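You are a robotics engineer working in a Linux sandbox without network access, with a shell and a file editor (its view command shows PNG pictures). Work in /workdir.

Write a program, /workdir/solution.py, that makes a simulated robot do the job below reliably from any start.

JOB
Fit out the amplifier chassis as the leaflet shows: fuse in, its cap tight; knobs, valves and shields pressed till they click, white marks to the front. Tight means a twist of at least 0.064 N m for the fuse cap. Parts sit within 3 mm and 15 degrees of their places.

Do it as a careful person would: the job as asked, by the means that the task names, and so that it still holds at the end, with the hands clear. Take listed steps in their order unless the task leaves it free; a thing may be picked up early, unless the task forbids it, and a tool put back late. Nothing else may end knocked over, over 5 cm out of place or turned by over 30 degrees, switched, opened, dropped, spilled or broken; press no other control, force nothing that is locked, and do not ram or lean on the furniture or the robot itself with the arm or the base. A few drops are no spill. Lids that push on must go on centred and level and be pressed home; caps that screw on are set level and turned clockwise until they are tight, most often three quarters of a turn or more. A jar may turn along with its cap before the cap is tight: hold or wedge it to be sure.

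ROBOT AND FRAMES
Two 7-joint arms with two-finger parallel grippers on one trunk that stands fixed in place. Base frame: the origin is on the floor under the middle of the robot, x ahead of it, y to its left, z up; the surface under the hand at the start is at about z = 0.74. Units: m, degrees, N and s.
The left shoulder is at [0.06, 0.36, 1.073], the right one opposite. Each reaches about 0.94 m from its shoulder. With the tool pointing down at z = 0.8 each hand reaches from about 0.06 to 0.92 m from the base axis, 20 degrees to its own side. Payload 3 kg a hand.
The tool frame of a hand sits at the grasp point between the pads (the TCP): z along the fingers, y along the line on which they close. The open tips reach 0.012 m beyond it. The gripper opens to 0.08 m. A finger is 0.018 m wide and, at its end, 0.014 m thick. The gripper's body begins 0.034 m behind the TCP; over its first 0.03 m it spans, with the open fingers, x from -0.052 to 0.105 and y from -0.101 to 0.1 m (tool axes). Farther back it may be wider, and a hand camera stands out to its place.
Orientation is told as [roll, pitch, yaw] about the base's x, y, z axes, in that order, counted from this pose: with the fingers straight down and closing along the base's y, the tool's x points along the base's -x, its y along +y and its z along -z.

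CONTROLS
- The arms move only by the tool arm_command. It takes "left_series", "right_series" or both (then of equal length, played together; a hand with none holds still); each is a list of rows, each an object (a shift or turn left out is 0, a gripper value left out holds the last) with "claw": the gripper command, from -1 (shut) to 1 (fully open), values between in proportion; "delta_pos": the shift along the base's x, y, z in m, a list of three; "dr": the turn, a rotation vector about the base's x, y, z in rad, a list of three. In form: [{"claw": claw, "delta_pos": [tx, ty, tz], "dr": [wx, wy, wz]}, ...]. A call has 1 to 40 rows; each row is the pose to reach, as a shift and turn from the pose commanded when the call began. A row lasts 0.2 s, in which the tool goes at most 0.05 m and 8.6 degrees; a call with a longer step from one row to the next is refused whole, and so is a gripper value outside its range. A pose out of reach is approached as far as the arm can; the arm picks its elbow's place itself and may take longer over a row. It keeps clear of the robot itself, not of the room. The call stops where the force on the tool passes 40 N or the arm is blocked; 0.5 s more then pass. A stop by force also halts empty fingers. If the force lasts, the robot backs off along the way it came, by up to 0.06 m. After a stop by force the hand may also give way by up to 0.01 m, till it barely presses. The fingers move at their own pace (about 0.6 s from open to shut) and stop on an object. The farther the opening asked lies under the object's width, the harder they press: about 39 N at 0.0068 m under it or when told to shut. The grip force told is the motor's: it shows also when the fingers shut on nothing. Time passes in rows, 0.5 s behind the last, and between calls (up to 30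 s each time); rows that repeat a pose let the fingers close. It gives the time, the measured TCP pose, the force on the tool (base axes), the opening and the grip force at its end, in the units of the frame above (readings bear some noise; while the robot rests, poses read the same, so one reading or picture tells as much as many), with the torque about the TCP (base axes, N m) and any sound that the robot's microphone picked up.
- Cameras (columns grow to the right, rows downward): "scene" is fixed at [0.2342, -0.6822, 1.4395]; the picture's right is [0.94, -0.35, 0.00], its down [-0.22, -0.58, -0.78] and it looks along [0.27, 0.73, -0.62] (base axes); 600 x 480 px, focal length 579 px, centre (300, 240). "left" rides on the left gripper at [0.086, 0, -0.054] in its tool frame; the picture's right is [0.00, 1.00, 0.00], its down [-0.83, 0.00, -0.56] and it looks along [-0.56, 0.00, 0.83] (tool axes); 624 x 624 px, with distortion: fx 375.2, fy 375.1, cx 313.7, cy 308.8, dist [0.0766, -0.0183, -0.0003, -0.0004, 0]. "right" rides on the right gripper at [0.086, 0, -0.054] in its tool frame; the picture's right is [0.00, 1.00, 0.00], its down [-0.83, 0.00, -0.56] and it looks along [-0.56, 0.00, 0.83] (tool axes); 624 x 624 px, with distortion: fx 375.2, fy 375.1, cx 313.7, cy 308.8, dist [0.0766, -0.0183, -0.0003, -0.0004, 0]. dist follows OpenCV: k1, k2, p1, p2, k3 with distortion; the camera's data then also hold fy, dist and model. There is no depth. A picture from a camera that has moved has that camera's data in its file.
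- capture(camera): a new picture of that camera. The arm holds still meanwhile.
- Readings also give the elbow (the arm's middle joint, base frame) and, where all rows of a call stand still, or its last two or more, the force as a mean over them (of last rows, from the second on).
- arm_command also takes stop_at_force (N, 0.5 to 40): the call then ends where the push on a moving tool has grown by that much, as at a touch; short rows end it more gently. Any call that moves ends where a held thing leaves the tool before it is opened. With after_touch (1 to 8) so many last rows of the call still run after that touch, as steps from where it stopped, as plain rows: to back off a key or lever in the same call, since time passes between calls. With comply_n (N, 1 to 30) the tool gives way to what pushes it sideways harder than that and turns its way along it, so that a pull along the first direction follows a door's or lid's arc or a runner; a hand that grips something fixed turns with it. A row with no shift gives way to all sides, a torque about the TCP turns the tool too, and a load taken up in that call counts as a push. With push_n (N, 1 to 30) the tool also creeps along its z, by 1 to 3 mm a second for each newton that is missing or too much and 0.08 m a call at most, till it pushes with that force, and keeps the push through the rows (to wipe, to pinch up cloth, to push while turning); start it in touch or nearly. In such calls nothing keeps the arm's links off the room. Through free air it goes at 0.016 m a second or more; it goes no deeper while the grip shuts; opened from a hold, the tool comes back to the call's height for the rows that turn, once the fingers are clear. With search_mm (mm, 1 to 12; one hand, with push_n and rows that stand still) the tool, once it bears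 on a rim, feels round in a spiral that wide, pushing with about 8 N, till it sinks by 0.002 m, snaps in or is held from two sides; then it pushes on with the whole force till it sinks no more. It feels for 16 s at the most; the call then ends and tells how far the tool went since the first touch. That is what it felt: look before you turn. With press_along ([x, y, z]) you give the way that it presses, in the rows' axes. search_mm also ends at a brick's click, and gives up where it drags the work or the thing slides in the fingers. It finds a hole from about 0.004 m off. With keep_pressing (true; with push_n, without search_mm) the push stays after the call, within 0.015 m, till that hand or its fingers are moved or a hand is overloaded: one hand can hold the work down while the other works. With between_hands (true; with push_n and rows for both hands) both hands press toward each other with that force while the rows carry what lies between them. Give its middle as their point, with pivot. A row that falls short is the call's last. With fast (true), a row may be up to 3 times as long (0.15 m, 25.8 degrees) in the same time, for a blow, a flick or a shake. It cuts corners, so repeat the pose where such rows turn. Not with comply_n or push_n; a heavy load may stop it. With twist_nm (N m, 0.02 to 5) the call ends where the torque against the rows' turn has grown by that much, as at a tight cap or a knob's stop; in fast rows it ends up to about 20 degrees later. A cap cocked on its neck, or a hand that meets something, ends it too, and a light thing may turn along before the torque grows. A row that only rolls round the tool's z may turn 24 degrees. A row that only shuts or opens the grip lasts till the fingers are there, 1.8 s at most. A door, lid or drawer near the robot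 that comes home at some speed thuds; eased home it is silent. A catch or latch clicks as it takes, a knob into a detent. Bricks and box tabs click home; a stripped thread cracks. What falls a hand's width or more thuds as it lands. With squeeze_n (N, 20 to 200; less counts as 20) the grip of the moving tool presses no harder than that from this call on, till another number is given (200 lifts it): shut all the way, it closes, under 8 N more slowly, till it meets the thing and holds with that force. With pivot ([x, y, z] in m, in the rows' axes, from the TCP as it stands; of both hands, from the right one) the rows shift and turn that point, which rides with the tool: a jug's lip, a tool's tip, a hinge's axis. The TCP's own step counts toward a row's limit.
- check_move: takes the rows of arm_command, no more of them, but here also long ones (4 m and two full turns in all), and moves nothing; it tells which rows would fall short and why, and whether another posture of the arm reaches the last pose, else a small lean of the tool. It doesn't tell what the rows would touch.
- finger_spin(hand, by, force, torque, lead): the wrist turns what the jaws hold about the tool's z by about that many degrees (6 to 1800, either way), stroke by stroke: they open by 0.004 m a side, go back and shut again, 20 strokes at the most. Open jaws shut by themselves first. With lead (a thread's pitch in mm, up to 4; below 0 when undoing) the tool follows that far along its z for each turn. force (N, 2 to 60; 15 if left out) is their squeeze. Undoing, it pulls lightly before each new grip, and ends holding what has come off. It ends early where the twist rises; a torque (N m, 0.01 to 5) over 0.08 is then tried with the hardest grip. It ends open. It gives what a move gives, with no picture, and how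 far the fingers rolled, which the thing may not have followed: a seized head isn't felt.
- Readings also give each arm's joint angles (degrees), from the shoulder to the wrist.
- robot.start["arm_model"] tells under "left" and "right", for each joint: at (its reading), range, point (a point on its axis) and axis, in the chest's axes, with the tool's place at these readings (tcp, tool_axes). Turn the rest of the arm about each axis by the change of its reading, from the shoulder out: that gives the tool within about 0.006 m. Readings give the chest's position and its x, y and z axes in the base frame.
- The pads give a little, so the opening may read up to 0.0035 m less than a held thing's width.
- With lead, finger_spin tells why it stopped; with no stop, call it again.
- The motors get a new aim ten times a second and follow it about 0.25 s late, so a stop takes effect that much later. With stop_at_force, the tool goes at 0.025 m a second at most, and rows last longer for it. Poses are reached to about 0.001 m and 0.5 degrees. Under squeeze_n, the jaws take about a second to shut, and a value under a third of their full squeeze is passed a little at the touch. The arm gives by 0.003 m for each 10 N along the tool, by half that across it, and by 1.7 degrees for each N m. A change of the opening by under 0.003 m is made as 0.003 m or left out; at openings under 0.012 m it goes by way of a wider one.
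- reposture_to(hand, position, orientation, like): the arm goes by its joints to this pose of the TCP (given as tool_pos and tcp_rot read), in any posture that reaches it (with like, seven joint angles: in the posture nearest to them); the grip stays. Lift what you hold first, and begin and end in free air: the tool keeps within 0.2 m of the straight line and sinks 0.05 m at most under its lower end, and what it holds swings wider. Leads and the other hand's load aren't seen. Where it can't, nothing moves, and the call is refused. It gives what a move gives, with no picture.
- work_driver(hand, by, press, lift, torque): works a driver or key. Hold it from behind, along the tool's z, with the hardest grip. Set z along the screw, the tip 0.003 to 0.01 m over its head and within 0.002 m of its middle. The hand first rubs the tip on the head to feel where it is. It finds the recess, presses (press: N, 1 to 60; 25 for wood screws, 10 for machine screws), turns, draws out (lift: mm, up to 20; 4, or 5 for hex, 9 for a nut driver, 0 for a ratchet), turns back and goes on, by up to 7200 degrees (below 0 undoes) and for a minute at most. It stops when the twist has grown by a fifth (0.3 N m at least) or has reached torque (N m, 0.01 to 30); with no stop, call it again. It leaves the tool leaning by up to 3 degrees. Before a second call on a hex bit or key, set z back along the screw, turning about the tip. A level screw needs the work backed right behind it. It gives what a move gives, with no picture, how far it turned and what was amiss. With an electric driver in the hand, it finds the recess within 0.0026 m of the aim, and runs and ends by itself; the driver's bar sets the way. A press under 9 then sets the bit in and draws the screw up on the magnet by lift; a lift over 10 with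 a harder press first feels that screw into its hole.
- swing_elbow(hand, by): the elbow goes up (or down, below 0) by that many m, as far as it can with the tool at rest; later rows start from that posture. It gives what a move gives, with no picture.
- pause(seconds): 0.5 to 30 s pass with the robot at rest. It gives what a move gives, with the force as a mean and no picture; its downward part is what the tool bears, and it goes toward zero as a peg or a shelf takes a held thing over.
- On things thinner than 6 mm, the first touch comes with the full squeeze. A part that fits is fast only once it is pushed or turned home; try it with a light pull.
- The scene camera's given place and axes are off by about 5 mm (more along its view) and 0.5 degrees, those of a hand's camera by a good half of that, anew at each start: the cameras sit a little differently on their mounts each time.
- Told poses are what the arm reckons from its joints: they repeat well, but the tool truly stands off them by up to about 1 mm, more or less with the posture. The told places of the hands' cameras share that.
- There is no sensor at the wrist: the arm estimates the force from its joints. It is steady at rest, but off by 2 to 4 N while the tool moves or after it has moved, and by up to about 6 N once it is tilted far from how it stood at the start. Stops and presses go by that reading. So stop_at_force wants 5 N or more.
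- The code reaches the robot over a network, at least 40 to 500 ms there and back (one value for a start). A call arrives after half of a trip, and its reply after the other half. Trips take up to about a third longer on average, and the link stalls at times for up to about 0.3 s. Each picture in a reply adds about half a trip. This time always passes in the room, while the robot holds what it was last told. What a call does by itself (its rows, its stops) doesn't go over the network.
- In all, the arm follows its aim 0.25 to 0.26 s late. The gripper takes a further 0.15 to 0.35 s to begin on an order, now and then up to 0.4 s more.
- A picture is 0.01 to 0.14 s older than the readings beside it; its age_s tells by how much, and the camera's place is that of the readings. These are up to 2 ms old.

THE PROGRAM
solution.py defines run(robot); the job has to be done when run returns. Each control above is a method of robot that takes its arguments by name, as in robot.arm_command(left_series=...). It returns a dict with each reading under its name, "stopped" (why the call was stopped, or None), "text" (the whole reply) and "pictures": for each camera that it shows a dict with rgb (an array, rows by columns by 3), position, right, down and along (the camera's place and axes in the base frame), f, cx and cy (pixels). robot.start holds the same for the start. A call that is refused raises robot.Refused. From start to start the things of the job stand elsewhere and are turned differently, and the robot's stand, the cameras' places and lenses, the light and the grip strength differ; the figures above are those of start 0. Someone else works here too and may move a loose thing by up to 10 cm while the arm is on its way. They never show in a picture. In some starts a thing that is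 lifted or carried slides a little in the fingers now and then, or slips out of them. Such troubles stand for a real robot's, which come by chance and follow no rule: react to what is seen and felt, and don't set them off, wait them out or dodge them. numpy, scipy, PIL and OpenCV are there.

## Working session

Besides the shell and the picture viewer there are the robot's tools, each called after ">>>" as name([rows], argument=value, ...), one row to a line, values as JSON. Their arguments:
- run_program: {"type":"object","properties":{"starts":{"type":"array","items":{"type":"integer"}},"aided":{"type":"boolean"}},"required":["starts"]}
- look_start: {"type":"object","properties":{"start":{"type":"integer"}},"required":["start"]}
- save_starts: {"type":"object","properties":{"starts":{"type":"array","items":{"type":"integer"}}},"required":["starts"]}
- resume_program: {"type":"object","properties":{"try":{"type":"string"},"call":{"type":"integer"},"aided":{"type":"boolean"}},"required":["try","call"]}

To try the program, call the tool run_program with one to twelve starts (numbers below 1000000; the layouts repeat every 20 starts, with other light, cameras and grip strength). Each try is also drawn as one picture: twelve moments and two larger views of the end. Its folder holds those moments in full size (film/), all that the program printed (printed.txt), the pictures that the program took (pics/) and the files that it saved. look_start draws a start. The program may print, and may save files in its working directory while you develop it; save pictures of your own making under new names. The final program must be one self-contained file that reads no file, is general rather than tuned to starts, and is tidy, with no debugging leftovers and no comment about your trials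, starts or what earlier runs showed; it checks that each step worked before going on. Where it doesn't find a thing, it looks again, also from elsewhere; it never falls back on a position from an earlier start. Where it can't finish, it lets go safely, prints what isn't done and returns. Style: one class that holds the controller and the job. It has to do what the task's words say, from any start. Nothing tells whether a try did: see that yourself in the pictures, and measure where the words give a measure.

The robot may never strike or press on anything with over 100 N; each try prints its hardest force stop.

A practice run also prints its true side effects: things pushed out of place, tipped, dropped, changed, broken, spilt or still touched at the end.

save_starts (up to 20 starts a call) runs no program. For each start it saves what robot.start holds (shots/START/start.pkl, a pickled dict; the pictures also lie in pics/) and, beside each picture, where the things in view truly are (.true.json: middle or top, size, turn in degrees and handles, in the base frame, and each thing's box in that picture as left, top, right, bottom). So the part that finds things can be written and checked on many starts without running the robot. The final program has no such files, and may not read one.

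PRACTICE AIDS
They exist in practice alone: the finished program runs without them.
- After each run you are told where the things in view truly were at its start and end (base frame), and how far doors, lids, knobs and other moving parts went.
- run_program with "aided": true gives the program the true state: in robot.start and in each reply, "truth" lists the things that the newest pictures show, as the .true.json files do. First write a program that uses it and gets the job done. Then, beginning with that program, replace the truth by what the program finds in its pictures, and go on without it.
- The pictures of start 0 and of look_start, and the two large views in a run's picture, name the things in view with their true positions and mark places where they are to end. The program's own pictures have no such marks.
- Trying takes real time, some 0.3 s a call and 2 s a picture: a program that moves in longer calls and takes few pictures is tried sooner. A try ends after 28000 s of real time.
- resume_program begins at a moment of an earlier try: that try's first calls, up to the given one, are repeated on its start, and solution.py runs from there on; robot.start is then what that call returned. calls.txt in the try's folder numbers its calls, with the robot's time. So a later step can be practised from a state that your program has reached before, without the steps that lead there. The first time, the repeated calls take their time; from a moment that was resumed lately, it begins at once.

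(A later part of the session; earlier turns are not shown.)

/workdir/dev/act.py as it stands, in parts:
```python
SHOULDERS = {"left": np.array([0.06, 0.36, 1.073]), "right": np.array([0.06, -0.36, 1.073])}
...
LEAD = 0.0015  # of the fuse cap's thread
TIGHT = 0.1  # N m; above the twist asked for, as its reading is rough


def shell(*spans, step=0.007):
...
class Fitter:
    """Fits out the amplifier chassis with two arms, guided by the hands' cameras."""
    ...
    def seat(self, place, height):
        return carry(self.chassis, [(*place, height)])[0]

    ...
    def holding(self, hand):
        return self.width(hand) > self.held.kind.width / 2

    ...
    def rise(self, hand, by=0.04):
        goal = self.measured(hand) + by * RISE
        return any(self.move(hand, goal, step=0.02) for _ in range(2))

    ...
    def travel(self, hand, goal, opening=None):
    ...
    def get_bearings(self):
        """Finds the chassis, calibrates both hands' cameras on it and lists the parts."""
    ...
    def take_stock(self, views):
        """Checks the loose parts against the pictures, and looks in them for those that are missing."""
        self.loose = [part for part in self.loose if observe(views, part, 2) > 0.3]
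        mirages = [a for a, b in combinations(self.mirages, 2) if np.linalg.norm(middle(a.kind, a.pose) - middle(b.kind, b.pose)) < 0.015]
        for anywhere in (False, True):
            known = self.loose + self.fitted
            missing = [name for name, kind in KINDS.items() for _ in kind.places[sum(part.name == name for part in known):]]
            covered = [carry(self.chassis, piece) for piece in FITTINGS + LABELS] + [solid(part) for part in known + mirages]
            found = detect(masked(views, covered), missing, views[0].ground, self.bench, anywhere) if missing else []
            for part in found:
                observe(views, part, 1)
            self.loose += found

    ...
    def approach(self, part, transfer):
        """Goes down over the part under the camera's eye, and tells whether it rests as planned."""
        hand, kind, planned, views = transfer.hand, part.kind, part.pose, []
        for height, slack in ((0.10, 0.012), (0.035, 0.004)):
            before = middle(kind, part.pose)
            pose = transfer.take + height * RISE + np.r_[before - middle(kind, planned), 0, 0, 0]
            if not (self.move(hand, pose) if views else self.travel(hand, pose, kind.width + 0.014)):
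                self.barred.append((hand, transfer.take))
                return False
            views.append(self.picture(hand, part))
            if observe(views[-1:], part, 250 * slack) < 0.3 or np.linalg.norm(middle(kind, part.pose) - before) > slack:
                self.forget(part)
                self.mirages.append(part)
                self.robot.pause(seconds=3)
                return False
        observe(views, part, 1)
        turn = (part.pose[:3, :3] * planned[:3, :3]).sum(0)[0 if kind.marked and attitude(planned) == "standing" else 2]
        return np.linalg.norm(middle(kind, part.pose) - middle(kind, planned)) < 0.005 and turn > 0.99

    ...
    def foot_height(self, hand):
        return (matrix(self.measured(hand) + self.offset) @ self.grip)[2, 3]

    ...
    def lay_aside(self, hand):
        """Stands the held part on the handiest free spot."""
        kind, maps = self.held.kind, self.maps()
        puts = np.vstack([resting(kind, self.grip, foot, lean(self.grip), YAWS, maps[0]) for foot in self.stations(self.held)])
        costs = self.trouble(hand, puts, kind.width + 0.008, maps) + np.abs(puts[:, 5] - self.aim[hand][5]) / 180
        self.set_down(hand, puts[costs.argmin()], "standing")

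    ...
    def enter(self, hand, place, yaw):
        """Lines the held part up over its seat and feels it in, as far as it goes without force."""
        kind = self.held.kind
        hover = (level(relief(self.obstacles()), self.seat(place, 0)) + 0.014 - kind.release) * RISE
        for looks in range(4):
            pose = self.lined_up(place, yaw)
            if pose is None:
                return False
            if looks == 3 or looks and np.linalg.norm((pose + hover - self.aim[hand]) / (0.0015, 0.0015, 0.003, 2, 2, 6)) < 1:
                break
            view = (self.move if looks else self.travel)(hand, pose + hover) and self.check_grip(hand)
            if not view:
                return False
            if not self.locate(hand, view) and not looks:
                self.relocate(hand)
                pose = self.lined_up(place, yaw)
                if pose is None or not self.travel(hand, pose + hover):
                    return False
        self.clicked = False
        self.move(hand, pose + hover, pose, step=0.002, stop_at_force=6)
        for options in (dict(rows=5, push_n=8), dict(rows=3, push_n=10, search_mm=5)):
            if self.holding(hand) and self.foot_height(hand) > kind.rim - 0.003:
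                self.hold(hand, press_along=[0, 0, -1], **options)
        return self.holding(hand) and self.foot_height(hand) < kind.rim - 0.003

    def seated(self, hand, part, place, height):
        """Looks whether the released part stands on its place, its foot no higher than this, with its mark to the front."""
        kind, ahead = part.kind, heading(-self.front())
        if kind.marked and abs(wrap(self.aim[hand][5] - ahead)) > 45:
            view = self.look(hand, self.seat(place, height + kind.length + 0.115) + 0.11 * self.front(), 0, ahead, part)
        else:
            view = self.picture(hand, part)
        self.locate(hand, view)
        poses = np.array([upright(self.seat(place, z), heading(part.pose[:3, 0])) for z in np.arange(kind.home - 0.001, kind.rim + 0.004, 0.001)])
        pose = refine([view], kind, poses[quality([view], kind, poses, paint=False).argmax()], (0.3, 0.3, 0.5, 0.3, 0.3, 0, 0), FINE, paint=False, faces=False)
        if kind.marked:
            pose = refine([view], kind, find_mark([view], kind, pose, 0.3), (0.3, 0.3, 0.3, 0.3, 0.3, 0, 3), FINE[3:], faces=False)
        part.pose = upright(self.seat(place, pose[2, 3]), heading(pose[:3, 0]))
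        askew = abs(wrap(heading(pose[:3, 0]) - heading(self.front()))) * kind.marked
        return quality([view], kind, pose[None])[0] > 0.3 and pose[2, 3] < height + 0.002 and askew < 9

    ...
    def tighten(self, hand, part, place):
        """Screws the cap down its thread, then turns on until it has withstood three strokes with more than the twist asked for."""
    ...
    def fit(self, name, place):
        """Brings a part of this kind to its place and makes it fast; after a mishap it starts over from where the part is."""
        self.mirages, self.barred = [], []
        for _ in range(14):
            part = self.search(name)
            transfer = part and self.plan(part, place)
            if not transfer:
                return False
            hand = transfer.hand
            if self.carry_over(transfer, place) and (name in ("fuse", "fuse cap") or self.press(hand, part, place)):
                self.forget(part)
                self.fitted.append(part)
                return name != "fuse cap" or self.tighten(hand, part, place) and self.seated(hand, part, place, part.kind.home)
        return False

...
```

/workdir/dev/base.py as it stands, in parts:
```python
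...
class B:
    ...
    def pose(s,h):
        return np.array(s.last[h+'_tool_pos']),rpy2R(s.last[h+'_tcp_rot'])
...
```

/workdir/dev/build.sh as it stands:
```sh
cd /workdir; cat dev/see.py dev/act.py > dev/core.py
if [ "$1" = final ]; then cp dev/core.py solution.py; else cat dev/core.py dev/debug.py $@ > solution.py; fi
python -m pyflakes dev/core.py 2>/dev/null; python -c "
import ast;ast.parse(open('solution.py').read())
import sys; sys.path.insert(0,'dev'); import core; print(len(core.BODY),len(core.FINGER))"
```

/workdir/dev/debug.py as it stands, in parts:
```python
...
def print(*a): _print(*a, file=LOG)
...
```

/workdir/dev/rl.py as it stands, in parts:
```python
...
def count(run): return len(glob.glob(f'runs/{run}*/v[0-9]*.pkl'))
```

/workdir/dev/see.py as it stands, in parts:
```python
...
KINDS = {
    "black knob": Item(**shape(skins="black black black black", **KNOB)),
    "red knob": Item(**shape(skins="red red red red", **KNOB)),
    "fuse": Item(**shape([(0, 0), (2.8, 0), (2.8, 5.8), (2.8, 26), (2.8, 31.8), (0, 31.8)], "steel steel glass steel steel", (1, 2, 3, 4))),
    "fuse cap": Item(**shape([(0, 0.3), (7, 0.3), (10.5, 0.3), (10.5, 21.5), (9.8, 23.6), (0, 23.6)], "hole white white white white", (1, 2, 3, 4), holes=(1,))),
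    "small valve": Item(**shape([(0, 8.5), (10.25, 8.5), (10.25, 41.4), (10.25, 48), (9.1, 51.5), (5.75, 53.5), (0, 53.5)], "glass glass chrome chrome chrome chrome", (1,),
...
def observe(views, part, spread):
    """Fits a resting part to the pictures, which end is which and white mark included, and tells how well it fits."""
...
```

```bash
cd /workdir && cat dev/see.py
```

```text
from itertools import combinations
from types import SimpleNamespace as Item

import cv2
import numpy as np
from scipy.optimize import least_squares
from scipy.spatial.transform import Rotation

COARSE, FINE = (3, 3, 2, 2, 1.3, 1.3), (2, 1.3, 1.3, 1.3, 0.8, 0.8, 0.8, 0.8)
UP = np.array([0.0, 0.0, 1.0])
TABLE, BOARD, RACK, PLATE = 0.740, 0.749, 0.763, 0.801
MOUNT = np.array([[0, -0.8258, -0.5640, 0.0863], [1, 0, 0, 0], [0, -0.5640, 0.8258, -0.0545], [0, 0, 0, 1]])
SHAFTS = [(-0.055, y) for y in (0.11, 0.055, 0.0, -0.055)]
SMALL_SOCKETS = [(-0.006, y) for y in (0.0, 0.055, 0.11)]
LARGE_SOCKETS = [(0.048, y) for y in (-0.052, 0.058, 0.003)]
HOLDER = (-0.006, -0.075)
TICKS = np.array([(x - gap, y, 0.8017) for row, gap in ((SHAFTS, 0.0165), (SMALL_SOCKETS, 0.0172), (LARGE_SOCKETS, 0.02305)) for x, y in row])


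def upright(place, heading=0.0):
    pose = np.eye(4)
    pose[:3, :3], pose[:3, 3] = Rotation.from_euler("z", heading, degrees=True).as_matrix(), place
    return pose


def carry(pose, points):
    return np.asarray(points) @ np.swapaxes(pose[..., :3, :3], -1, -2) + pose[..., None, :3, 3]


def grid(*spans):
    return np.stack(np.meshgrid(*spans, indexing="ij"), -1)


def lathe(outline, count=16):
    return np.array([(r * np.cos(a), r * np.sin(a), h) for r, h in outline for a in np.arange(count) * 2 * np.pi / count])


def block(*spans):
    return grid(*spans).reshape(-1, 3)


def post(place, radius, top):
    return lathe([(radius, PLATE), (radius, top)]) + (*place, 0)


FITTINGS = ([block((0.02, 0.076), (-0.155, -0.085), (PLATE, 0.863)), block((0.026, 0.072), (0.096, 0.153), (PLATE, 0.851)),
             post(HOLDER, 0.008, 0.821), post((-0.034, -0.128), 0.006, 0.811)] + [post(p, 0.004, 0.817) for p in SHAFTS] + [post(p, 0.0075, 0.804) for p in SHAFTS]
            + [post(p, 0.0125, 0.810) for p in SMALL_SOCKETS] + [post(p, 0.018, 0.814) for p in LARGE_SOCKETS])
LABELS = [block((x - 0.003, x + 0.003), span, [PLATE]) for x, span in ((-0.0665, (-0.152, -0.112)), (-0.055, (-0.097, -0.068)), (-0.055, (-0.042, -0.014)),
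                                                                   (-0.055, (0.02, 0.04)), (-0.055, (0.075, 0.095)), (-0.008, (-0.123, -0.088)))]
CASE = block((-0.08, 0.08), (-0.16, 0.16), (BOARD, PLATE))
BENCH = [block((-0.23, 0.5), (-0.8, 0.8), (0.7, TABLE)), block((-0.185, 0.105), (-0.35, 0.35), (TABLE, BOARD)),
         block((-0.15, 0.04), (-0.246, -0.21), (BOARD, 0.762)), block((-0.15, 0.01), (0.212, 0.238), (BOARD, 0.759)),
         block((-0.14, -0.11), (-0.32, -0.29), (BOARD, 0.765))]
WORKPLACE = ((-0.23, 0.125), (-0.48, 0.48))
RACKS = {"rectifier": ((-0.15, 0.04), (-0.238, -0.218)), "power valve": ((-0.15, 0.04), (-0.238, -0.218)),
         "small valve": ((-0.15, 0.01), (0.215, 0.235)), "fuse": ((-0.135, -0.115), (-0.315, -0.295))}


def shape(outline, skins, rims, marks=(), holes=(), discs=()):
    """Probes on a turned part, from its outline (radius, height in mm; from the foot to the top)."""
    nodes = np.array(outline, float) / 1000
    runs = np.diff(nodes, axis=0)
    sizes = np.linalg.norm(runs, axis=1)
    normals = runs[:, ::-1] * (1, -1) / sizes[:, None]
    radius, length = nodes.max(0)
    step = np.sqrt(radius * length) / 8
    sides, rings, paint, faces = [], [], [], []
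    for k, (run, size, normal, skin) in enumerate(zip(runs, sizes, normals, skins.split())):
        n = int(size / step + 1)
        if normal[0] > 0.2:
            sides += [(*(nodes[k] + run * (i + 0.5) / n), *normal, side, size / n) for i in range(n) for side in (-1, 1)]
        if k:
            n = max(int(2 * np.pi * nodes[k, 0] / step), 12)
            rings += [(*nodes[k], *normals[k - 1], *normal, 2 * np.pi * (i + 0.5) / n, 2 * np.pi * nodes[k, 0] / n, k in rims, k in holes) for i in range(n)]
        n = int(size / step / 2 + 1)
        for r, h in nodes[k] + run * (np.arange(n)[:, None] + 0.5) / n:
            m = max(int(np.pi * r / step), 6)
            faces += [(r, h, *normal, a, 2 * np.pi * r / m * size / n, list(SKINS).index(skin))
                      for a in 2 * np.pi * ((np.arange(m) + 0.5) / m - 0.5) if abs(a) < 1.57 or abs(normal[1]) > 0.1]
    for r, h in np.array(discs, float).reshape(-1, 2) / 1000:
        rings += [(r, h, 1, 0, 1, 0, a, r * 0.3, 1, 0) for a in np.arange(-1.35, 1.4, 0.3)]
    for width, line in marks:
        line, half = np.array(line, float) / 1000, width / 2000
        for k, (a, b) in enumerate(zip(line, line[1:])):
            size = np.linalg.norm(b - a)
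            n, (dr, dh) = int(size / step * 1.5 + 1), (b - a) / size
            paint += [(r, side * half, h, side * dr, 0, side * dh, dh, 0, -dr, size / n)
                      for r, h in a + (b - a) * (np.arange(n)[:, None] + 0.5) / n for side in (-1, 1)]
            paint += [(r, 0, h, 0, side, 0, dh, 0, -dr, 2 * half) for (r, h), side, end in ((a, 1, k == 0), (b, -1, k == len(line) - 2)) if end]
    return dict(radius=radius, length=length, step=step, hull=lathe([(radius, h) for h in np.linspace(0, length, 5)]), marked=bool(marks),
                sides=np.array(sides).T, rings=np.array(rings, float).T, faces=np.array(faces).T, paint=np.array(paint).reshape(-1, 10))


# Ranges of warmth and of lightness, both counted from the board's, and how much a match tells.
SKINS = {"black": (-0.7, -0.15, -9, 0.2, 1), "red": (0.42, 9, -9, 9, 1), "white": (-0.7, -0.17, 0, 9, 1), "steel": (-0.7, -0.15, -0.6, 9, 1),
         "chrome": (-0.75, -0.15, -9, 9, 1), "glass": (-0.8, -0.08, -9, 9, 0.7), "hole": (-9, 9, -9, -0.7, 1)}
KNOB = dict(outline=[(0, 0), (10.8, 0), (10.8, 13.5), (9.1, 17), (0, 17)], rims=(1, 2, 3),
            marks=[(2.25, [(9.9, 17.3), (0.15, 17.3)]), (2.35, [(11, 0.35), (11, 14.3)])])
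KINDS = {
    "black knob": Item(**shape(skins="black black black black", **KNOB)),
    "red knob": Item(**shape(skins="red red red red", **KNOB)),
    "fuse": Item(**shape([(0, 0), (2.8, 0), (2.8, 5.8), (2.8, 26), (2.8, 31.8), (0, 31.8)], "steel steel glass steel steel", (1, 2, 3, 4))),
    "fuse cap": Item(**shape([(0, 0.3), (7, 0.3), (10.5, 0.3), (10.5, 21.5), (9.8, 23.6), (0, 23.6)], "hole white white white white", (1, 2, 3, 4), holes=(1,))),
    "small valve": Item(**shape([(0, 8.5), (10.25, 8.5), (10.25, 41.4), (10.25, 48), (9.1, 51.5), (5.75, 53.5), (0, 53.5)], "glass glass chrome chrome chrome chrome", (1,),
                                [(2.4, [(10.6, 10.25), (10.6, 47.3), (8.8, 52), (2.85, 54.7)])], discs=[(8.75, 15.65), (8.75, 41.4)])),
    "shield": Item(**shape([(0, 0), (12.6, 0), (13.45, 0), (13.45, 58), (12, 61), (5.9, 61), (0, 61)], "hole steel glass steel steel hole", (1, 2, 4, 5), holes=(1, 5))),
    "rectifier": Item(**shape([(0, 10.3), (15.3, 10.3), (15.5, 33), (13.3, 34.5), (13.3, 73.7), (10.95, 80), (5.85, 82.4), (0, 83)], "red red red glass chrome chrome chrome", (1, 2),
                              [(2.4, [(13.4, 36.65), (13.4, 74.7), (11.4, 80.5), (3.9, 83.45)]), (3.4, [(16.1, 11.5), (16.1, 29.2)])], discs=[(11.55, 42.1), (11.55, 69.45)])),
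    "power valve": Item(**shape([(0, 10), (15.3, 10), (15.5, 32.75), (14.9, 34.25), (14.9, 89.35), (12.4, 95.35), (7.2, 98.3), (0, 99)], "black black black glass chrome chrome chrome", (1, 2),
                                [(2.4, [(15.1, 34.85), (15.1, 88.9), (12.7, 95.5), (4.1, 99.3)]), (3.4, [(16.1, 10.65), (16.1, 26.25)])], discs=[(12, 43.2), (12, 81.25)])),
}


# How each part is handled: the grip's height above its foot and the opening read there, the foot's height in a rack,
# on meeting its seat, when it is let go and at home, and its places in the leaflet's order.
for name, grip, width, racked, rim, release, home, places in (
        ("black knob", 0.017, 0.0211, None, 0.815, 0.805, 0.804, SHAFTS[:3]),
        ("red knob", 0.017, 0.0211, None, 0.815, 0.805, 0.804, SHAFTS[3:]),
        ("fuse", 0.031, 0.005, 0.749, 0.821, 0.805, 0.801, [HOLDER]),
        ("fuse cap", 0.021, 0.020, None, 0.821, 0.816, 0.813, [HOLDER]),
        ("small valve", 0.045, 0.0201, 0.752, 0.810, 0.804, 0.803, SMALL_SOCKETS),
        ("shield", 0.054, 0.0286, None, 0.810, 0.802, 0.801, SMALL_SOCKETS),
        ("rectifier", 0.071, 0.0258, 0.7505, 0.814, 0.804, 0.803, LARGE_SOCKETS[:1]),
        ("power valve", 0.087, 0.0289, 0.7505, 0.814, 0.804, 0.803, LARGE_SOCKETS[1:])):
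    vars(KINDS[name]).update(grip=grip, width=width, racked=racked, rim=rim, release=release, home=home, places=places)


def make_view(picture, opening):
    left, _, right = np.linalg.svd(np.array([picture["right"], picture["down"], picture["along"]], float).T)
    told = upright(picture["position"])
    told[:3, :3] = left @ right
    view = Item(rgb=picture["rgb"].astype(np.float32), told=told, pose=told, tool=told @ np.linalg.inv(MOUNT), blurred={},
                focal=np.array([picture["f"], picture.get("fy", picture["f"])]), centre=np.array([picture["cx"], picture["cy"]]),
                dist=np.array(picture.get("dist", np.zeros(5)), float), opening=opening)
    return mounted(view, np.zeros(6))


def mounted(view, lens):
    shift = upright(lens[:3])
    shift[:3, :3] = Rotation.from_rotvec(lens[3:]).as_matrix()
    view.pose = view.told @ shift
    view.eye = view.pose[:3, 3]
    return view


def project(view, points):
    local = (points - view.eye) @ view.pose[:3, :3]
    depth = np.maximum(local[..., 2], 1e-3)
    x, y = local[..., 0] / depth, local[..., 1] / depth
    r2 = np.minimum(x * x + y * y, 2.0)
    k1, k2, p1, p2, k3 = view.dist
    gain = 1 + r2 * (k1 + r2 * (k2 + r2 * k3)) + 2 * (p1 * y + p2 * x)
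    return np.stack([x * gain + p2 * r2, y * gain + p1 * r2], -1) * view.focal + view.centre


def sample(image, pixels):
    count = pixels.size // 2
    rows = np.zeros((count // 256 + 1, 256, 2), np.float32)
    rows.reshape(-1, 2)[:count] = pixels.reshape(-1, 2)
    return cv2.remap(image, rows, None, cv2.INTER_LINEAR).reshape(-1, *image.shape[2:])[:count].reshape(pixels.shape[:-1] + image.shape[2:])


def uncovered(view, solids, margin=7):
    mask = np.ones(view.rgb.shape[:2], np.float32)
    for solid in solids:
        if ((solid - view.eye) @ view.pose[:3, 2]).min() > 0.01:
            cv2.fillConvexPoly(mask, cv2.convexHull(project(view, solid).round().astype(np.int32)), 0)
    return cv2.GaussianBlur(cv2.erode(mask, np.ones((margin, margin)), borderValue=0), (0, 0), 1)


def mask_fingers(view):
    pad = block((-0.009, 0.009), (0, 0.0145), (-0.005, 0.012))
    link = np.array([(x, y, z) for x in (-0.0105, 0.0105) for y, z in ((0.007, 0), (0.0145, 0), (0.016, -0.022), (0.027, -0.018), (0.016, -0.045), (0.027, -0.045))])
    view.free = uncovered(view, [carry(view.tool, (piece + (0, view.opening / 2, 0)) * (1, side, 1)) for side in (-1, 1) for piece in (pad, link)], 7 if view.opening > 0.01 else 1)
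    view.free[-30:] = 0


def classify(view, frame):
    """Tells for each pixel how well it fits each skin; the board and the chassis give the white balance."""
    red, green, blue = cv2.split(np.log(cv2.GaussianBlur(view.rgb, (0, 0), 1.2) + 8))
    red = np.where(red > np.log(252), np.maximum(red, 1.6 * green - 0.6 * blue), red)
    tint = cv2.merge([1.5 * red - green - 0.5 * blue, 0.53 * red - green + 0.47 * blue, green])
    spots = block(np.arange(-0.18, 0.1, 0.005), np.arange(-0.345, 0.345, 0.005), [BOARD])
    plate = (np.abs(spots[:, :2]) < (0.08, 0.16)).all(1)
    spots[plate, 2] = PLATE
    pixels = project(view, carry(frame, spots))
    found = sample(tint, pixels) - np.outer(plate, (-0.97, -0.19, 0.09))
    usable = (sample(view.free, pixels) > 0.9) & (np.abs(found[:, 0] - 0.54) < 0.2)
    warmth, purple, light = cv2.split(tint - np.float32(np.median(found[usable], 0) if usable.sum() > 30 else (0.54, 0, 4.5)))
    view.skins = [weight * np.clip(np.min([(warmth - a) / 0.06, (b - warmth) / 0.06, (light - c) / 0.25, (d - light) / 0.25, (purple + 0.06) / 0.03], 0), -1, 1)
                  for a, b, c, d, weight in SKINS.values()]


def facing(poses, eye):
    local = np.einsum("ki,kij->kj", eye - poses[:, :3, 3], poses[:, :3, :3])
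    return local, np.hypot(local[:, :1], local[:, 1:2]) + 1e-9, np.arctan2(local[:, 1:2], local[:, :1])


def visible(view, points, pixels):
    return sample(view.free, pixels) * (points[..., 2] > level(view.ground, points) - 0.005)


def face_evidence(view, kind, poses):
    """How well the part's faces fit the picture's colours at each pose: marks from -1 to 1 and their weights."""
    local, away, bearing = facing(poses, view.eye)
    r, h, nr, nh, angle, area, skin = kind.faces
    seen = np.maximum(nr * (away * np.cos(angle) - r) + nh * (local[:, 2:] - h), 0) / np.hypot(away, local[:, 2:] - h)
    c, s = np.cos(bearing + angle), np.sin(bearing + angle)
    points = carry(poses, np.stack([r * c, r * s, h + 0 * c], -1))
    pixels = project(view, points)
    skyward = np.maximum(nr * (c * poses[:, 2, :1] + s * poses[:, 2, 1:2]) + nh * poses[:, 2, 2:3], 0)
    marks = np.zeros_like(seen)
    for k in np.unique(skin):
        marks[:, skin == k] = sample(view.skins[int(k)], pixels[:, skin == k])
    return marks, area * seen * (0.3 + 0.7 * skyward) / 0.002 * visible(view, points, pixels)


def edge_probes(kind, poses, eye, paint):
    """Points, tangents, lengths and expected contrast of the part's outline, rims and white mark, as seen from the eye."""
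    local, away, bearing = facing(poses, eye)
    r, h, nr, nh, side, size = kind.sides
    cosine = (r * nr + (h - local[:, 2:]) * nh) / (away * nr)
    angle = bearing + side * np.arccos(np.clip(cosine, -1, 1))
    c, s = np.cos(angle), np.sin(angle)
    groups = [(np.stack([r * c, r * s, h + 0 * c], -1), np.stack([-nh * c, -nh * s, nr + 0 * c], -1), size * (np.abs(cosine) < 1), 0 * c)]
    r, h, nr, nh, mr, mh, angle, size, rim, hole = kind.rings
    below, above = [n * (away * np.cos(angle) - r) + m * (local[:, 2:] - h) > 0 for n, m in ((nr, nh), (mr, mh))]
    c, s = np.cos(bearing + angle), np.sin(bearing + angle)
    groups.append((np.stack([r * c, r * s, h + 0 * c], -1), np.stack([-s, c, 0 * c], -1), size * np.where(rim > 0, below | above, below != above), 0 * c - hole * np.sign(nh)))
    if paint and kind.marked:
        sight = local[:, None] - kind.paint[:, :3]
        seen = np.clip(2.5 * (sight * kind.paint[:, 6:9]).sum(-1) / np.linalg.norm(sight, axis=-1) - 0.3, 0, 1)
        groups.append((kind.paint[:, :3] + 0 * sight, kind.paint[:, 3:6] + 0 * sight, 2 * kind.paint[:, 9] * seen, 1 + 0 * seen))
    points, tangents, lengths, signs = (np.concatenate(group, 1) for group in zip(*groups))
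    return carry(poses, points), tangents @ poses[:, :3, :3].transpose(0, 2, 1), lengths, signs


def edge_evidence(view, kind, poses, blur, paint=True):
    """How much contrast the picture has across the part's edges at each pose: marks from -0.9 to 2 and their weights."""
    points, tangents, lengths, signs = edge_probes(kind, poses, view.eye, paint)
    pixels = project(view, points)
    run = project(view, points + tangents * 0.001) - pixels
    scale = np.linalg.norm(run, axis=-1) + 1e-9
    across = run[..., ::-1] * (1, -1) * (1.2 * blur / scale[..., None])
    if blur not in view.blurred:
        view.blurred[blur] = cv2.GaussianBlur(view.rgb, (0, 0), blur)
    step = sample(view.blurred[blur], pixels + across) - sample(view.blurred[blur], pixels - across)
    contrast = np.where(signs != 0, np.maximum(signs * step[..., 1:].mean(-1), 0), np.sqrt((step * step).mean(-1)))
    shortening = scale * ((points - view.eye) @ view.pose[:3, 2]) / view.focal[0] / 0.001
    return np.log1p(np.minimum(contrast, 60) / 3) - 0.9, lengths * np.clip(shortening, 0, 1) * visible(view, points, pixels)


def agreement(views, kind, poses, blur, paint=True, faces=True):
    """The evidence for each pose in mm of edge, and how much of the part was there to be seen."""
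    total, seen = np.zeros(len(poses)), np.zeros(len(poses))
    for view in views:
        shown = (np.abs(project(view, middle(kind, poses)) - view.centre) < 380).all(1)
        if shown.any():
            for marks, weights in [edge_evidence(view, kind, poses[shown], blur, paint)] + [face_evidence(view, kind, poses[shown]) for _ in range(faces)]:
                total[shown] += 1000 * (marks * weights).sum(1)
                seen[shown] += 1000 * weights.sum(1)
    return total, seen


def quality(views, kind, poses, blur=1.3, **terms):
    total, seen = agreement(views, kind, poses, blur, **terms)
    return total / (seen + 10)


def climb(score, spread, blurs, count=60):
    """Maximises score(offsets, blur) by resampling round the best trials, on ever sharper pictures."""
    random = np.random.default_rng(0)
    best, root = np.zeros(len(spread)), np.diag(spread)
    for blur in blurs:
        noise = random.standard_normal((count // 2, len(best))) @ root
        trials = best + np.vstack([noise, -noise])
        steps = trials[np.argsort(-score(trials, blur))[:count // 6]] - best
        root = np.linalg.cholesky(0.7 * steps.T @ steps / len(steps) + 0.3 * root.T @ root).T
        best = best + steps.mean(0)
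    return best


def nudged(pose, offsets, pivot, axes=np.eye(3)):
    """The pose shifted along (mm) and leaned about (degrees) the given axes, then spun about its own; pivot is a height on the part."""
    offsets = np.atleast_2d(offsets)
    poses = np.tile(pose, (len(offsets), 1, 1))
    lean, spin = Rotation.from_rotvec(offsets[:, 3:6] @ axes.T, degrees=True), Rotation.from_rotvec(offsets[:, 6:] * UP, degrees=True)
    poses[:, :3, :3] = lean.as_matrix() @ pose[:3, :3] @ spin.as_matrix()
    poses[:, :3, 3] += offsets[:, :3] @ axes.T / 1000 + pivot * (pose[:3, 2] - poses[:, :3, 2])
    return poses


def refine(views, kind, pose, spread, blurs, pivot=None, axes=np.eye(3), stiffness=1.0, **terms):
    pivot = kind.length / 2 if pivot is None else pivot
    spread = np.array(spread, float) + 1e-3

    def score(offsets, blur):
        return agreement(views, kind, nudged(pose, offsets, pivot, axes), blur, **terms)[0] - stiffness * ((offsets / spread) ** 2).sum(1)

    return nudged(pose, climb(score, spread, blurs), pivot, axes)[0]


def find_mark(views, kind, pose, stiffness=0.0):
    spins = np.arange(-180, 180, 3)
    poses = nudged(pose, np.outer(spins, np.eye(7)[6]), 0)
    return poses[(agreement(views, kind, poses, 1.3, faces=False)[0] - stiffness * np.abs(spins)).argmax()]


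def wrap(angle):
    return (angle + 180) % 360 - 180


def relief(solids, margin=0.0):
    """A map of the solids' tops, one cell a millimetre, with the solids grown by the margin."""
    tops = np.zeros((1300, 1800), np.float32)
    for solid in sorted(solids, key=lambda solid: solid[:, 2].max()):
        corners = cv2.convexHull(((solid[:, 1::-1] + (0.9, 0)) * 1000).round().astype(np.int32))
        top = float(solid[:, 2].max() + (margin if np.ptp(solid[:, 0]) < 0.12 else min(margin, 0.002)))
        cv2.fillConvexPoly(tops, corners, top)
        cv2.polylines(tops, [corners], True, top, max(int(2000 * margin), 1))
    return tops


def level(tops, points):
    cells = np.clip(((points[..., :2] + (0, 0.9)) * 1000).round().astype(int), 0, np.array(tops.shape) - 1)
    return tops[cells[..., 0], cells[..., 1]]


def attitude(pose):
    return "standing" if pose[2, 2] > 0.7 else "inverted" if pose[2, 2] < -0.7 else "lying"


def lying(heading):
    pose = upright(np.zeros(3), heading)
    return pose[:, [2, 1, 0, 3]] * (-1, 1, 1, 1)


def guesses(views, kind, ground, spots, attitudes):
    """For each attitude, the poses in which the part could rest at these spots and which the pictures' colours support."""
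    likeness = [np.max([view.skins[int(k)] for k in np.unique(kind.faces[6])], 0) * view.free for view in views]

    def votes(points):
        return sum(sample(image, project(view, points)) for view, image in zip(views, likeness))

    spots = np.c_[spots, level(ground, spots)]
    spots = spots[(spots[:, 2] > 0) & (spots[:, 2] < PLATE + 0.025)]
    for way in attitudes:
        if way == "lying":
            stations = np.linspace(0.1, 0.9, 7)[:, None] * kind.length * UP
            middles = spots[np.maximum(votes(spots + kind.radius * UP), votes(spots + (kind.radius + 0.01) * UP)) > 0.2]
            poses = np.array([lying(heading) for heading in range(0, 360, 15)])[None].repeat(len(middles), 0)
            poses[..., :3, 3] = middles[:, None] - poses[..., :3, 2] * kind.length / 2
            poses = poses.reshape(-1, 4, 4)
            poses[:, 2, 3] = np.quantile(level(ground, carry(poses, stations)), 0.8, axis=1) + kind.radius
            poses = poses[poses[:, 2, 3] < PLATE + 0.04]
            yield poses[np.argsort(-votes(carry(poses, stations)).sum(1))[:1200]]
        else:
            feet = spots.copy()
            if kind.racked and way == "standing":
                feet[np.abs(spots[:, 2] - RACK) < 0.006, 2] = kind.racked
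            feet = feet[votes(feet + 0.95 * kind.length * UP) > 0.5]
            poses = np.tile(np.diag([1.0, 1, 1, 1] if way == "standing" else [1.0, -1, -1, 1]), (len(feet), 1, 1))
            poses[:, :3, 3] = feet + (way == "inverted") * kind.length * UP
            yield poses


def middle(kind, pose):
    return pose[..., :3, 3] + pose[..., :3, 2] * kind.length / 2


def proposals(views, name, ground, frame, anywhere, count):
    """The best fitting poses of this kind of part: where and how such parts are laid out, or anywhere on the bench and any way up."""
    kind = KINDS[name]
    spans = WORKPLACE if anywhere else RACKS.get(name, WORKPLACE)
    spots = carry(frame, block(*[np.arange(a, b, max(0.3 * kind.radius, 0.0015)) for a, b in spans], [0]))[:, :2]
    spots = spots if anywhere else spots[level(ground, spots) < PLATE - 0.01]
    attitudes = ("standing", "lying", "inverted")[:(2 if name == "fuse" else 3) if anywhere else 1 if kind.marked or kind.racked else 2]
    for poses in filter(len, guesses(views, kind, ground, spots, attitudes)):
        scores = np.concatenate([agreement(views, kind, poses[k:k + 200], 2, paint=False)[0] for k in range(0, len(poses), 200)])
        for _ in range(count):
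            best = poses[scores.argmax()]
            if scores.max() <= 0:
                break
            scores[np.linalg.norm(middle(kind, poses) - middle(kind, best), axis=1) < max(2 * kind.radius, 0.01)] = 0
            spread = (2, 2, 2, 6, 6, 6, 0) if attitude(best) == "lying" else (1.5, 1.5, 0, 0, 0, 0, 0)
            yield Item(name=name, kind=kind, pose=refine(views, kind, best, spread, (2, 2, 2, 1.3, 1.3, 1.3), paint=False, stiffness=3))


def masked(views, solids):
    return [Item(**{**vars(view), "free": view.free * uncovered(view, solids)}) for view in views]


def solid(part):
    return carry(part.pose, part.kind.hull)


def detect(views, names, ground, frame, anywhere):
    """Picks parts of these names one by one, each time the one that best explains what is left in the pictures."""
    names, found = list(names), []
    pool = [part for name in dict.fromkeys(names) for part in proposals(views, name, ground, frame, anywhere, names.count(name) + 2)]
    while True:
        for part in pool:
            part.score, part.seen = np.ravel(agreement(views, part.kind, part.pose[None], 1.3, paint=False))
        pool = [part for part in pool if part.name in names and part.score > 0.3 * part.seen + 30]
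        if not pool:
            return found + (detect(views, names, ground, frame, anywhere) if found and names else [])
        pool.sort(key=lambda part: part.score ** 2 / part.seen)
        found.append(pool.pop())
        names.remove(found[-1].name)
        views = masked(views, [solid(found[-1])])


def hole_evidence(view, kind, poses):
    marks, weights = edge_evidence(view, kind, poses, 1.3, False)
    return 1000 * (marks * weights * (edge_probes(kind, poses, view.eye, False)[3] != 0)).sum(1)


def observe(views, part, spread):
    """Fits a resting part to the pictures, which end is which and white mark included, and tells how well it fits."""
    kind, way = part.kind, attitude(part.pose)
    freedom = np.array((1, 1, 0.3, 2, 2, 2, 0) if way == "lying" else (1, 1, 0, 0, 0, 0, 0))
    turns = (0, -40, 40, 90) if way == "lying" and kind.length < 3 * kind.radius else (0,)
    poses = nudged(part.pose, np.outer(turns, np.eye(7)[5]), kind.length / 2)
    poses = np.array([refine(views, kind, pose, spread * freedom, COARSE, paint=False) for pose in poses])
    pose = poses[(quality(views, kind, poses, paint=False) - 0.05 * (np.array(turns) != 0)).argmax()]
    if part.name != "fuse" and not (kind.marked and way == "standing"):
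        poses = np.array([pose, refine(views, kind, pose @ upright(kind.length * UP) * (1, -1, -1, 1), spread * freedom, COARSE, paint=False)])
        pose = poses[(quality(views, kind, poses, paint=False) + 0.01 * sum(hole_evidence(view, kind, poses) for view in views) - (0, 0.05)).argmax()]
    if way == "lying":
        pose[2, 3] += max(level(views[0].ground, middle(kind, pose)) + kind.radius - middle(kind, pose)[2], 0)
    if kind.marked:
        pose = find_mark(views, kind, pose)
    part.pose = refine(views, kind, pose, 0.8 * freedom + 3 * np.eye(7)[6], FINE, faces=False)
    return quality(views, kind, part.pose[None])[0]


def jaw_axes(view):
    across = view.tool[:3, 1]
    return np.c_[np.cross(across, UP), across, UP]


def track_held(view, kind, pose):
    """Where the part sits in the fingers now: it may have slid down, spun and tipped between the pads."""
    axes, pivot = jaw_axes(view), (view.tool[:3, 3] - pose[:3, 3]) @ pose[:3, 2]
    pose = refine([view], kind, pose, (0.2, 0.2, 0, 0, 0, 0, 0), FINE[3:], pivot, axes, paint=False, faces=False)
    drops, spin = np.arange(3, min(1000 * (pivot - kind.length) - 10, -5), -0.75), 0
    for leans, paint in (([0], False), (np.arange(-21, 22, 1.5), True)):
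        slips = np.zeros((len(drops) * len(leans), 7))
        slips[:, [2, 4, 6]] = block(drops, leans, [spin])
        doubt = (slips != 0) @ (0, 0, 0.05, 0, 0.1, 0, 0) + np.abs(slips) @ (0, 0, 0.002, 0, 0.004, 0, 0)
        slip = slips[(quality([view], kind, nudged(pose, slips, pivot, axes), 1, paint=paint, faces=False) - doubt).argmax()]
        if kind.marked:
            slips = slip * (1, 1, 1, 1, 1, 1, 0) + np.outer(np.arange(-90, 91, 3), np.eye(7)[6])
            slip = slips[(agreement([view], kind, nudged(pose, slips, pivot, axes), 1.3, faces=False)[0] - 0.7 * np.abs(slips[:, 6])).argmax()]
            spin = slip[6]
    spread = (0.2, 0.2, 0, 0, 0, 0, 1) + (slip != 0) * (0, 0, 0.4, 0, 0.7, 0, 1)
    return refine([view], kind, nudged(pose, slip, pivot, axes)[0], spread, FINE[3:], pivot, axes, faces=False)


def find_chassis(views):
    """The chassis' frame to about a centimetre, from the pattern of its teal top, and the score of that match."""
    xs, ys = np.arange(0.15, 1.05, 0.002), np.arange(-0.6, 0.6, 0.002)
    teal, count = 0, 0
    for view in views:
        red, green, blue = cv2.split(np.log(cv2.GaussianBlur(view.rgb, (0, 0), 1) + 10))
        pixels = project(view, grid(xs, ys, [PLATE])[:, :, 0])
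        teal = teal + sample(np.clip(4 * (green + blue) - 8 * red - 0.8, -1, 1), pixels)
        count = count + sample(np.ones_like(red), pixels)
    matches = []
    for turn in range(-30, 31, 3):
        spots = grid(*[np.arange(-100, 101) * 0.002] * 2) @ upright(UP, turn)[:2, :2]
        holes = level(FITTING_TOPS, spots + (0.5, 0)) > 0
        top = (np.abs(spots) < (0.078, 0.155)).all(-1) & ~holes
        match = cv2.filter2D(teal / np.maximum(count, 1), -1, np.float32(top / top.sum() - holes / holes.sum()), borderType=cv2.BORDER_CONSTANT)
        i, j = np.unravel_index(match.argmax(), match.shape)
        matches.append((match[i, j], xs[i], ys[j], turn))
    score, x, y, turn = max(matches)
    return upright((x, y, 0), turn), score


def find_ticks(view, frame, reach):
    """The white ticks in front of the shafts and sockets: rows of place on the chassis and pixel."""
    step, found = 0.00025, []
    template = cv2.GaussianBlur(np.pad(np.ones((25, 11), np.float32), ((6, 6), (9, 9))), (0, 0), 1.6)
    n = int(reach / step)
    for tick in TICKS:
        pixels = project(view, carry(frame, tick + step * grid(np.arange(-18 - n, 19 + n), np.arange(-14 - n, 15 + n), [0])[:, :, 0]))
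        match = cv2.matchTemplate(sample(view.rgb, pixels)[..., 0].copy(), template, cv2.TM_CCOEFF_NORMED)
        i, j = np.unravel_index(match.argmax(), match.shape)
        if match[i, j] > 0.85 and 0 < i < 2 * n and 0 < j < 2 * n and sample(view.free, pixels[i + 18, j + 14]) > 0.9:
            peak = [k - n + (a - c) / (a + c - 2 * b) / 2 for k, (a, b, c) in ((i, match[i - 1:i + 2, j]), (j, match[i, j - 1:j + 2]))]
            found.append((*tick, *project(view, carry(frame, [tick + step * np.r_[peak, 0]]))[0]))
    return np.array(found).reshape(-1, 5)


def calibrate(views, frame, lens, trust, reach):
    """Fits the chassis' frame, and the camera's seat on its mount as far as it isn't trusted yet, to the ticks; tells how many agree."""
    def unpack(x):
        return frame @ upright((*x[:2] / 1000, 0), x[2]), lens + (1 - trust) * x[3:] / 1000

    def errors(x):
        moved, seat = unpack(x)
        misfits = [project(mounted(view, seat), carry(moved, ticks[:, :3])) - ticks[:, 3:] for view, ticks in zip(views, seen)]
        return np.r_[2 * np.concatenate(misfits).ravel(), x / (10, 10, 0.5 if trust else 10, 4, 4, 4, 8, 8, 8)]

    x = np.zeros(9)
    for span in (reach, 0.002):
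        seen = [find_ticks(mounted(view, unpack(x)[1]), unpack(x)[0], span) for view in views]
        x = least_squares(errors, x, loss="soft_l1").x
    return *unpack(x), int((np.abs(errors(x)[:-9]).reshape(-1, 2).max(1) < 4).sum())


FITTING_TOPS = relief([fitting + (0.5, 0, 0) for fitting in FITTINGS + [post(SHAFTS[3], 0.013, PLATE)]])
```

```bash
cd /workdir && cat dev/debug.py; cat dev/lg.py; ls; ls tries 2>/dev/null | tail -20
```

```text
# ---- development add-on
import pickle, time, functools
np.set_printoptions(precision=2, suppress=True, linewidth=170)
LOG = open("log.txt", "w", buffering=1)
SUMMARY = []
_print = print
def print(*a): _print(*a, file=LOG)
NAMES={'black pointer knob':'black knob','red pointer knob':'red knob','long fuse':'fuse','fuse cap':'fuse cap','small valve':'small valve','valve shield':'shield','rectifier valve':'rectifier','power valve':'power valve'}
def pp(pose): return f"[{' '.join(f'{1000*v:.1f}' for v in pose[:3])} | {' '.join(f'{v:.1f}' for v in pose[3:])}]"
def describe(self, part, pose=None):
    pose = part.pose if pose is None else pose
    c = middle(part.kind, pose); rel = (np.linalg.inv(self.chassis) @ np.r_[c, 1])[:3] * 1000
    tilt = np.degrees(np.arccos(np.clip(pose[2, 2], -1, 1)))
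    s = f"{part.name} rel {np.round(rel, 1)} tilt {tilt:.1f} mark {heading(pose[:3, 0 if tilt < 45 else 2]):.0f}"
    T = [t for t in getattr(self, "truth", []) if NAMES.get(t["name"]) == part.name]
    if T:
        t = min(T, key=lambda t: np.linalg.norm(c - t["centre"])); s += f" | err {np.round((c - t['centre']) * 1000, 1)} true tilt {t['tilt']} mark {wrap(t['yaw'] - 90):.0f}"
    return s
def patch(name):
    def deco(f):
        old = getattr(Fitter, name)
        setattr(Fitter, name, lambda self, *a, **k: f(self, functools.partial(old, self), *a, **k))
    return deco
@patch("send")
def _(self, old, hand, poses, opening=None, **o):
    r = old(hand, poses, opening, **o); st = self.state
    extra = [l for l in st["text"].split("\n") if not l.startswith(("left_", "right_", "chest", "time_s", "left joints", "right joints"))]
    print(f"    t={st['time_s']:.1f} {hand[0]} n{len(poses)} {pp(poses[-1])} err {pp(self.measured(hand) - poses[-1])} F {st[hand + '_wrist_force']} Tz {st[hand + '_wrist_torque'][2]} w {st[hand + '_gripper_width']}", opening if opening is not None else "", o or "", extra or "", "" if r else "NOT")
    if st.get("truth"): self.truth = st["truth"]
    if "heard" in st["text"] and "snap" not in st["text"]: SUMMARY.append(f"t={st['time_s']:.0f} {[l for l in extra if 'heard' in l]}")
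    return r
@patch("picture")
def _(self, old, hand, subject=None):
    cap = self.robot.capture
    class Spy:
        def capture(_, camera):
            r = cap(camera=camera); self.last = r
            if r.get("truth"): self.truth = r["truth"]
            return r
    robot, self.robot = self.robot, Spy()
    try: view = old(hand, subject)
    finally: self.robot = robot
    self.shots = getattr(self, "shots", -1) + 1; self.view = view
    pic = dict(self.last["pictures"][hand]); pic["rgb"] = cv2.imencode(".png", pic["rgb"])[1] if SAVE else None
    pickle.dump(dict(pic=pic, hand=hand, w=view.opening, lens=self.lens[hand], chassis=self.chassis, bench=self.bench, truth=self.last.get("truth"), grip=self.grip,
                     held=self.held and self.held.name, loose=[(p.name, p.pose) for p in self.loose], fitted=[(p.name, p.pose) for p in self.fitted]), open(f"v{self.shots:03d}.pkl", "wb"))
    print(f"    picture {self.shots} offset {self.offset[:3] * 1000}")
    return view
_observe = observe
def observe(views, part, spread):
    q = _observe(views, part, spread); print(f"   observe x{len(views)} q {q:.2f}", describe(ME, part)); return q
_track = track_held
def track_held(view, kind, pose):
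    new = _track(view, kind, pose); q = quality([view], kind, new[None], paint=False, faces=False)[0]
    a, b = gripped(view.tool, pose), gripped(view.tool, new)
    d = (b - a)[:3, 3] * 1000; sp = wrap(mark_yaw(b, np.eye(3)[0]) - mark_yaw(a, np.eye(3)[0])) * kind.marked
    print(f"   track q {q:.2f} foot shift {d} lean {lean(a):.1f}->{lean(b):.1f} spin {sp:.1f}", describe(ME, ME.held, new))
    if np.abs(d).max() > 1.5 or abs(sp) > 5: SUMMARY.append(f"t={ME.state['time_s']:.0f} slid {ME.held.name} {np.round(d, 1)} lean {lean(b) - lean(a):.0f} spin {sp:.0f}")
    return new
_calibrate = calibrate
def calibrate(views, frame, lens, trust, reach):
    r = _calibrate(views, frame, lens, trust, reach)
    print(f"   ticks {r[2]} shift {(r[0] - frame)[:2, 3] * 1000} yaw {heading(r[0][:3, 0]):.2f}", "" if trust else r[1] * 1000); return r
@patch("plan")
def _(self, old, part, place):
    t0 = time.time(); r = old(part, place)
    print(f"  plan {time.time() - t0:.1f}s", describe(self, part), r and f"{r.hand} cost {r.cost:.1f} {r.way} final {r.final} {pp(r.take)} -> {pp(r.put)}")
    self.tries += 1
    return r
@patch("reachable")
def _(self, old, hand, goals):
    r = old(hand, goals)
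    if not r: print("   unreachable", hand, pp(goals[1]), pp(goals[-1]))
    return r
@patch("take_stock")
def _(self, old, views):
    t0 = time.time(); old(views); print(f"  stock {time.time() - t0:.0f}s: {len(self.loose)} loose"); SUMMARY.append(f"t={self.state['time_s']:.0f} stock {len(self.loose)}+{len(self.fitted)}")
@patch("fit")
def _(self, old, name, place):
    print("==", name, place); self.tries = 0; r = old(name, place)
    if not r or self.tries > 1: SUMMARY.append(f"t={self.state['time_s']:.0f} {name} {place} {'ok' if r else 'FAILED'} after {self.tries} plans")
    return r
@patch("seated")
def _(self, old, hand, part, place, height):
    r = old(hand, part, place, height)
    print(f"   seated {r} q {quality([self.view], part.kind, part.pose[None])[0]:.2f} dz {1000 * (part.pose[2, 3] - height):.1f}", describe(self, part))
    if not r: SUMMARY.append(f"t={self.state['time_s']:.0f} not seated {part.name}")
    return r
@patch("take")
def _(self, old, part, transfer):
    l0 = self.lens[transfer.hand][0]; r = old(part, transfer)
    if r: print(f"   took lens {1000 * (self.lens[transfer.hand][0] - l0):.2f} lean {lean(self.grip):.1f}", describe(self, part, self.view.tool @ self.grip))
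    else: SUMMARY.append(f"t={self.state['time_s']:.0f} take failed {part.name}")
    return r
@patch("enter")
def _(self, old, hand, place, yaw):
    r = old(hand, place, yaw); t = self.state["text"]
    print(f"   entered {r} foot {1000 * self.foot_height(hand):.1f}")
    SEARCHES.append(self.held.name[:2] + ("s" if "first touch" in t else "") + ("" if r else "!"))
    return r
@patch("press")
def _(self, old, hand, part, place):
    r = old(hand, part, place)
    if not r: SUMMARY.append(f"t={self.state['time_s']:.0f} no click {part.name}")
    return r
@patch("twist")
def _(self, old, hand, start, turn, opening):
    r = old(hand, start, turn, opening); print(f"   twist {turn}: {r:.2f}")
    TW.append(r)
    if len(TW) > 12: SEARCHES.append(f"{r:.2f}"[1:])
    return r
@patch("unwind")
def _(self, old, hand):
    j = self.state[hand + "_joint angles"]; r = old(hand)
    if r or max(abs(j[0]), abs(j[2])) > 100: print("   unwound", r, hand, j, self.state[hand + "_joint angles"], pp(self.measured(hand))); SEARCHES.append("U" if r else "U!")
    return r
for _name in ("relocate", "lay_aside"):
    patch(_name)(lambda self, old, hand, n=_name: SUMMARY.append(f"t={self.state['time_s']:.0f} {n}") or old(hand))
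SEARCHES = []; TW = []
SAVE = True
def run(robot):
    global ME
    ME = Fitter(robot); t0 = time.time()
    try: ME.run()
    finally:
        _print("; ".join(SUMMARY)); _print(" ".join(SEARCHES), f"| fitted {len(ME.fitted)} sim {ME.state['time_s']:.0f}s real {time.time() - t0:.0f}s")
import sys,re,glob
# lg.py run step [all]
f=glob.glob(f'runs/{sys.argv[1]}*/log.txt')[0] if '/' not in sys.argv[1] else sys.argv[1]
steps=re.split(r'(?m)^(?===)',open(f).read())
for n in sys.argv[2].split(','):
    for l in steps[int(n)].split('\n'):
        if 'all' not in sys.argv:
            if l.startswith('    t=') and not re.search(r'stop_at|push_n|NOT|heard',l): continue
            if 'observe x6' in l or 'observe x10' in l or 'observe x4' in l: continue
            if l.startswith('    picture'): print('p'+l.split()[1],end=''); continue
        l=re.sub(r"the force on the tool changed.*","",l); l=l.replace("'press_along': [0, 0, -1], ","").replace('stop_at_force','stop').replace(' foot shift','').replace('true tilt','T').replace('-0.0 ','0 ').replace('.0 ',' ')
        print(re.sub(r' +',' ',l)[:210])
dev
pics
runs
shots
solution.py
start0
truth_all.py
```

```bash
cd /workdir && cp dev/act.py dev/act_030.py && cp dev/see.py dev/see_030.py && python - <<'E'
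import re
p='dev/act.py'; s=open(p).read()
def rep(a,b,n=1):
    global s
    assert s.count(a)==n,(a,s.count(a)); s=s.replace(a,b)
rep('''TIGHT = 0.1  # N m; above the twist asked for, as its reading is rough
''','''TIGHT = 0.1  # N m; above the twist asked for, as its reading is rough
SEEN = 0.2  # the least quality at which a picture counts as showing a part
''')
rep("observe(views, part, 2) > 0.3]","observe(views, part, 2) > SEEN]")
rep("250 * slack) < 0.3 or","250 * slack) < SEEN or")
rep("pose[None])[0] > 0.3 and pose[2, 3] < height + 0.002 and","pose[None])[0] > SEEN and pose[2, 3] < height + 0.0023 and")
rep('''                self.robot.pause(seconds=3)
''','')
rep('''        return self.holding(hand) and self.foot_height(hand) < kind.rim - 0.003

''','''        entered = self.holding(hand) and self.foot_height(hand) < kind.rim - 0.003
        if not entered:
            self.rise(hand, 0.02)
        return entered

''')
a=s.index('''                return name != "fuse cap" or self.tighten''')
s=s[:a]+'''                return name != "fuse cap" or any(self.tighten(hand, part, place) and self.seated(hand, part, place, part.kind.home) for _ in range(3))
        return False

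    def withdraw(self):
        """Puts down what is still held, and lifts the hands clear."""
        for hand in SHOULDERS:
            if self.held and self.opening[hand] == 0 and self.holding(hand):
                self.lay_aside(hand)
        self.held = None
        self.travel("left", np.r_[self.seat((-0.1, 0), 1.15), 0, 0, 0], opening=0.08)

    def run(self):
        steps = [(name, place) for name, kind in KINDS.items() for place in kind.places]
        try:
            if self.get_bearings():
                while steps and self.fit(*steps[0]):
                    del steps[0]
        except self.robot.Refused as refusal:
            print("The robot refused a move:", refusal)
        self.withdraw()
        print("Not fitted: " + ", ".join(name for name, _ in steps) if steps else "All parts are fitted.")


def run(robot):
    Fitter(robot).run()
'''
open(p,'w').write(s)
E
sh dev/build.sh; ls shots | head -30; ls shots/0 2>/dev/null; ls runs | tail -8
```

```text
1125 168
0
1
10
11
12
13
14
15
16
17
18
19
2
3
4
5
6
7
8
9
pics
start.pkl
029_start208
029_start210
030_start206
030_start208
030_start210
030_start213
030_start214
030_start217
```

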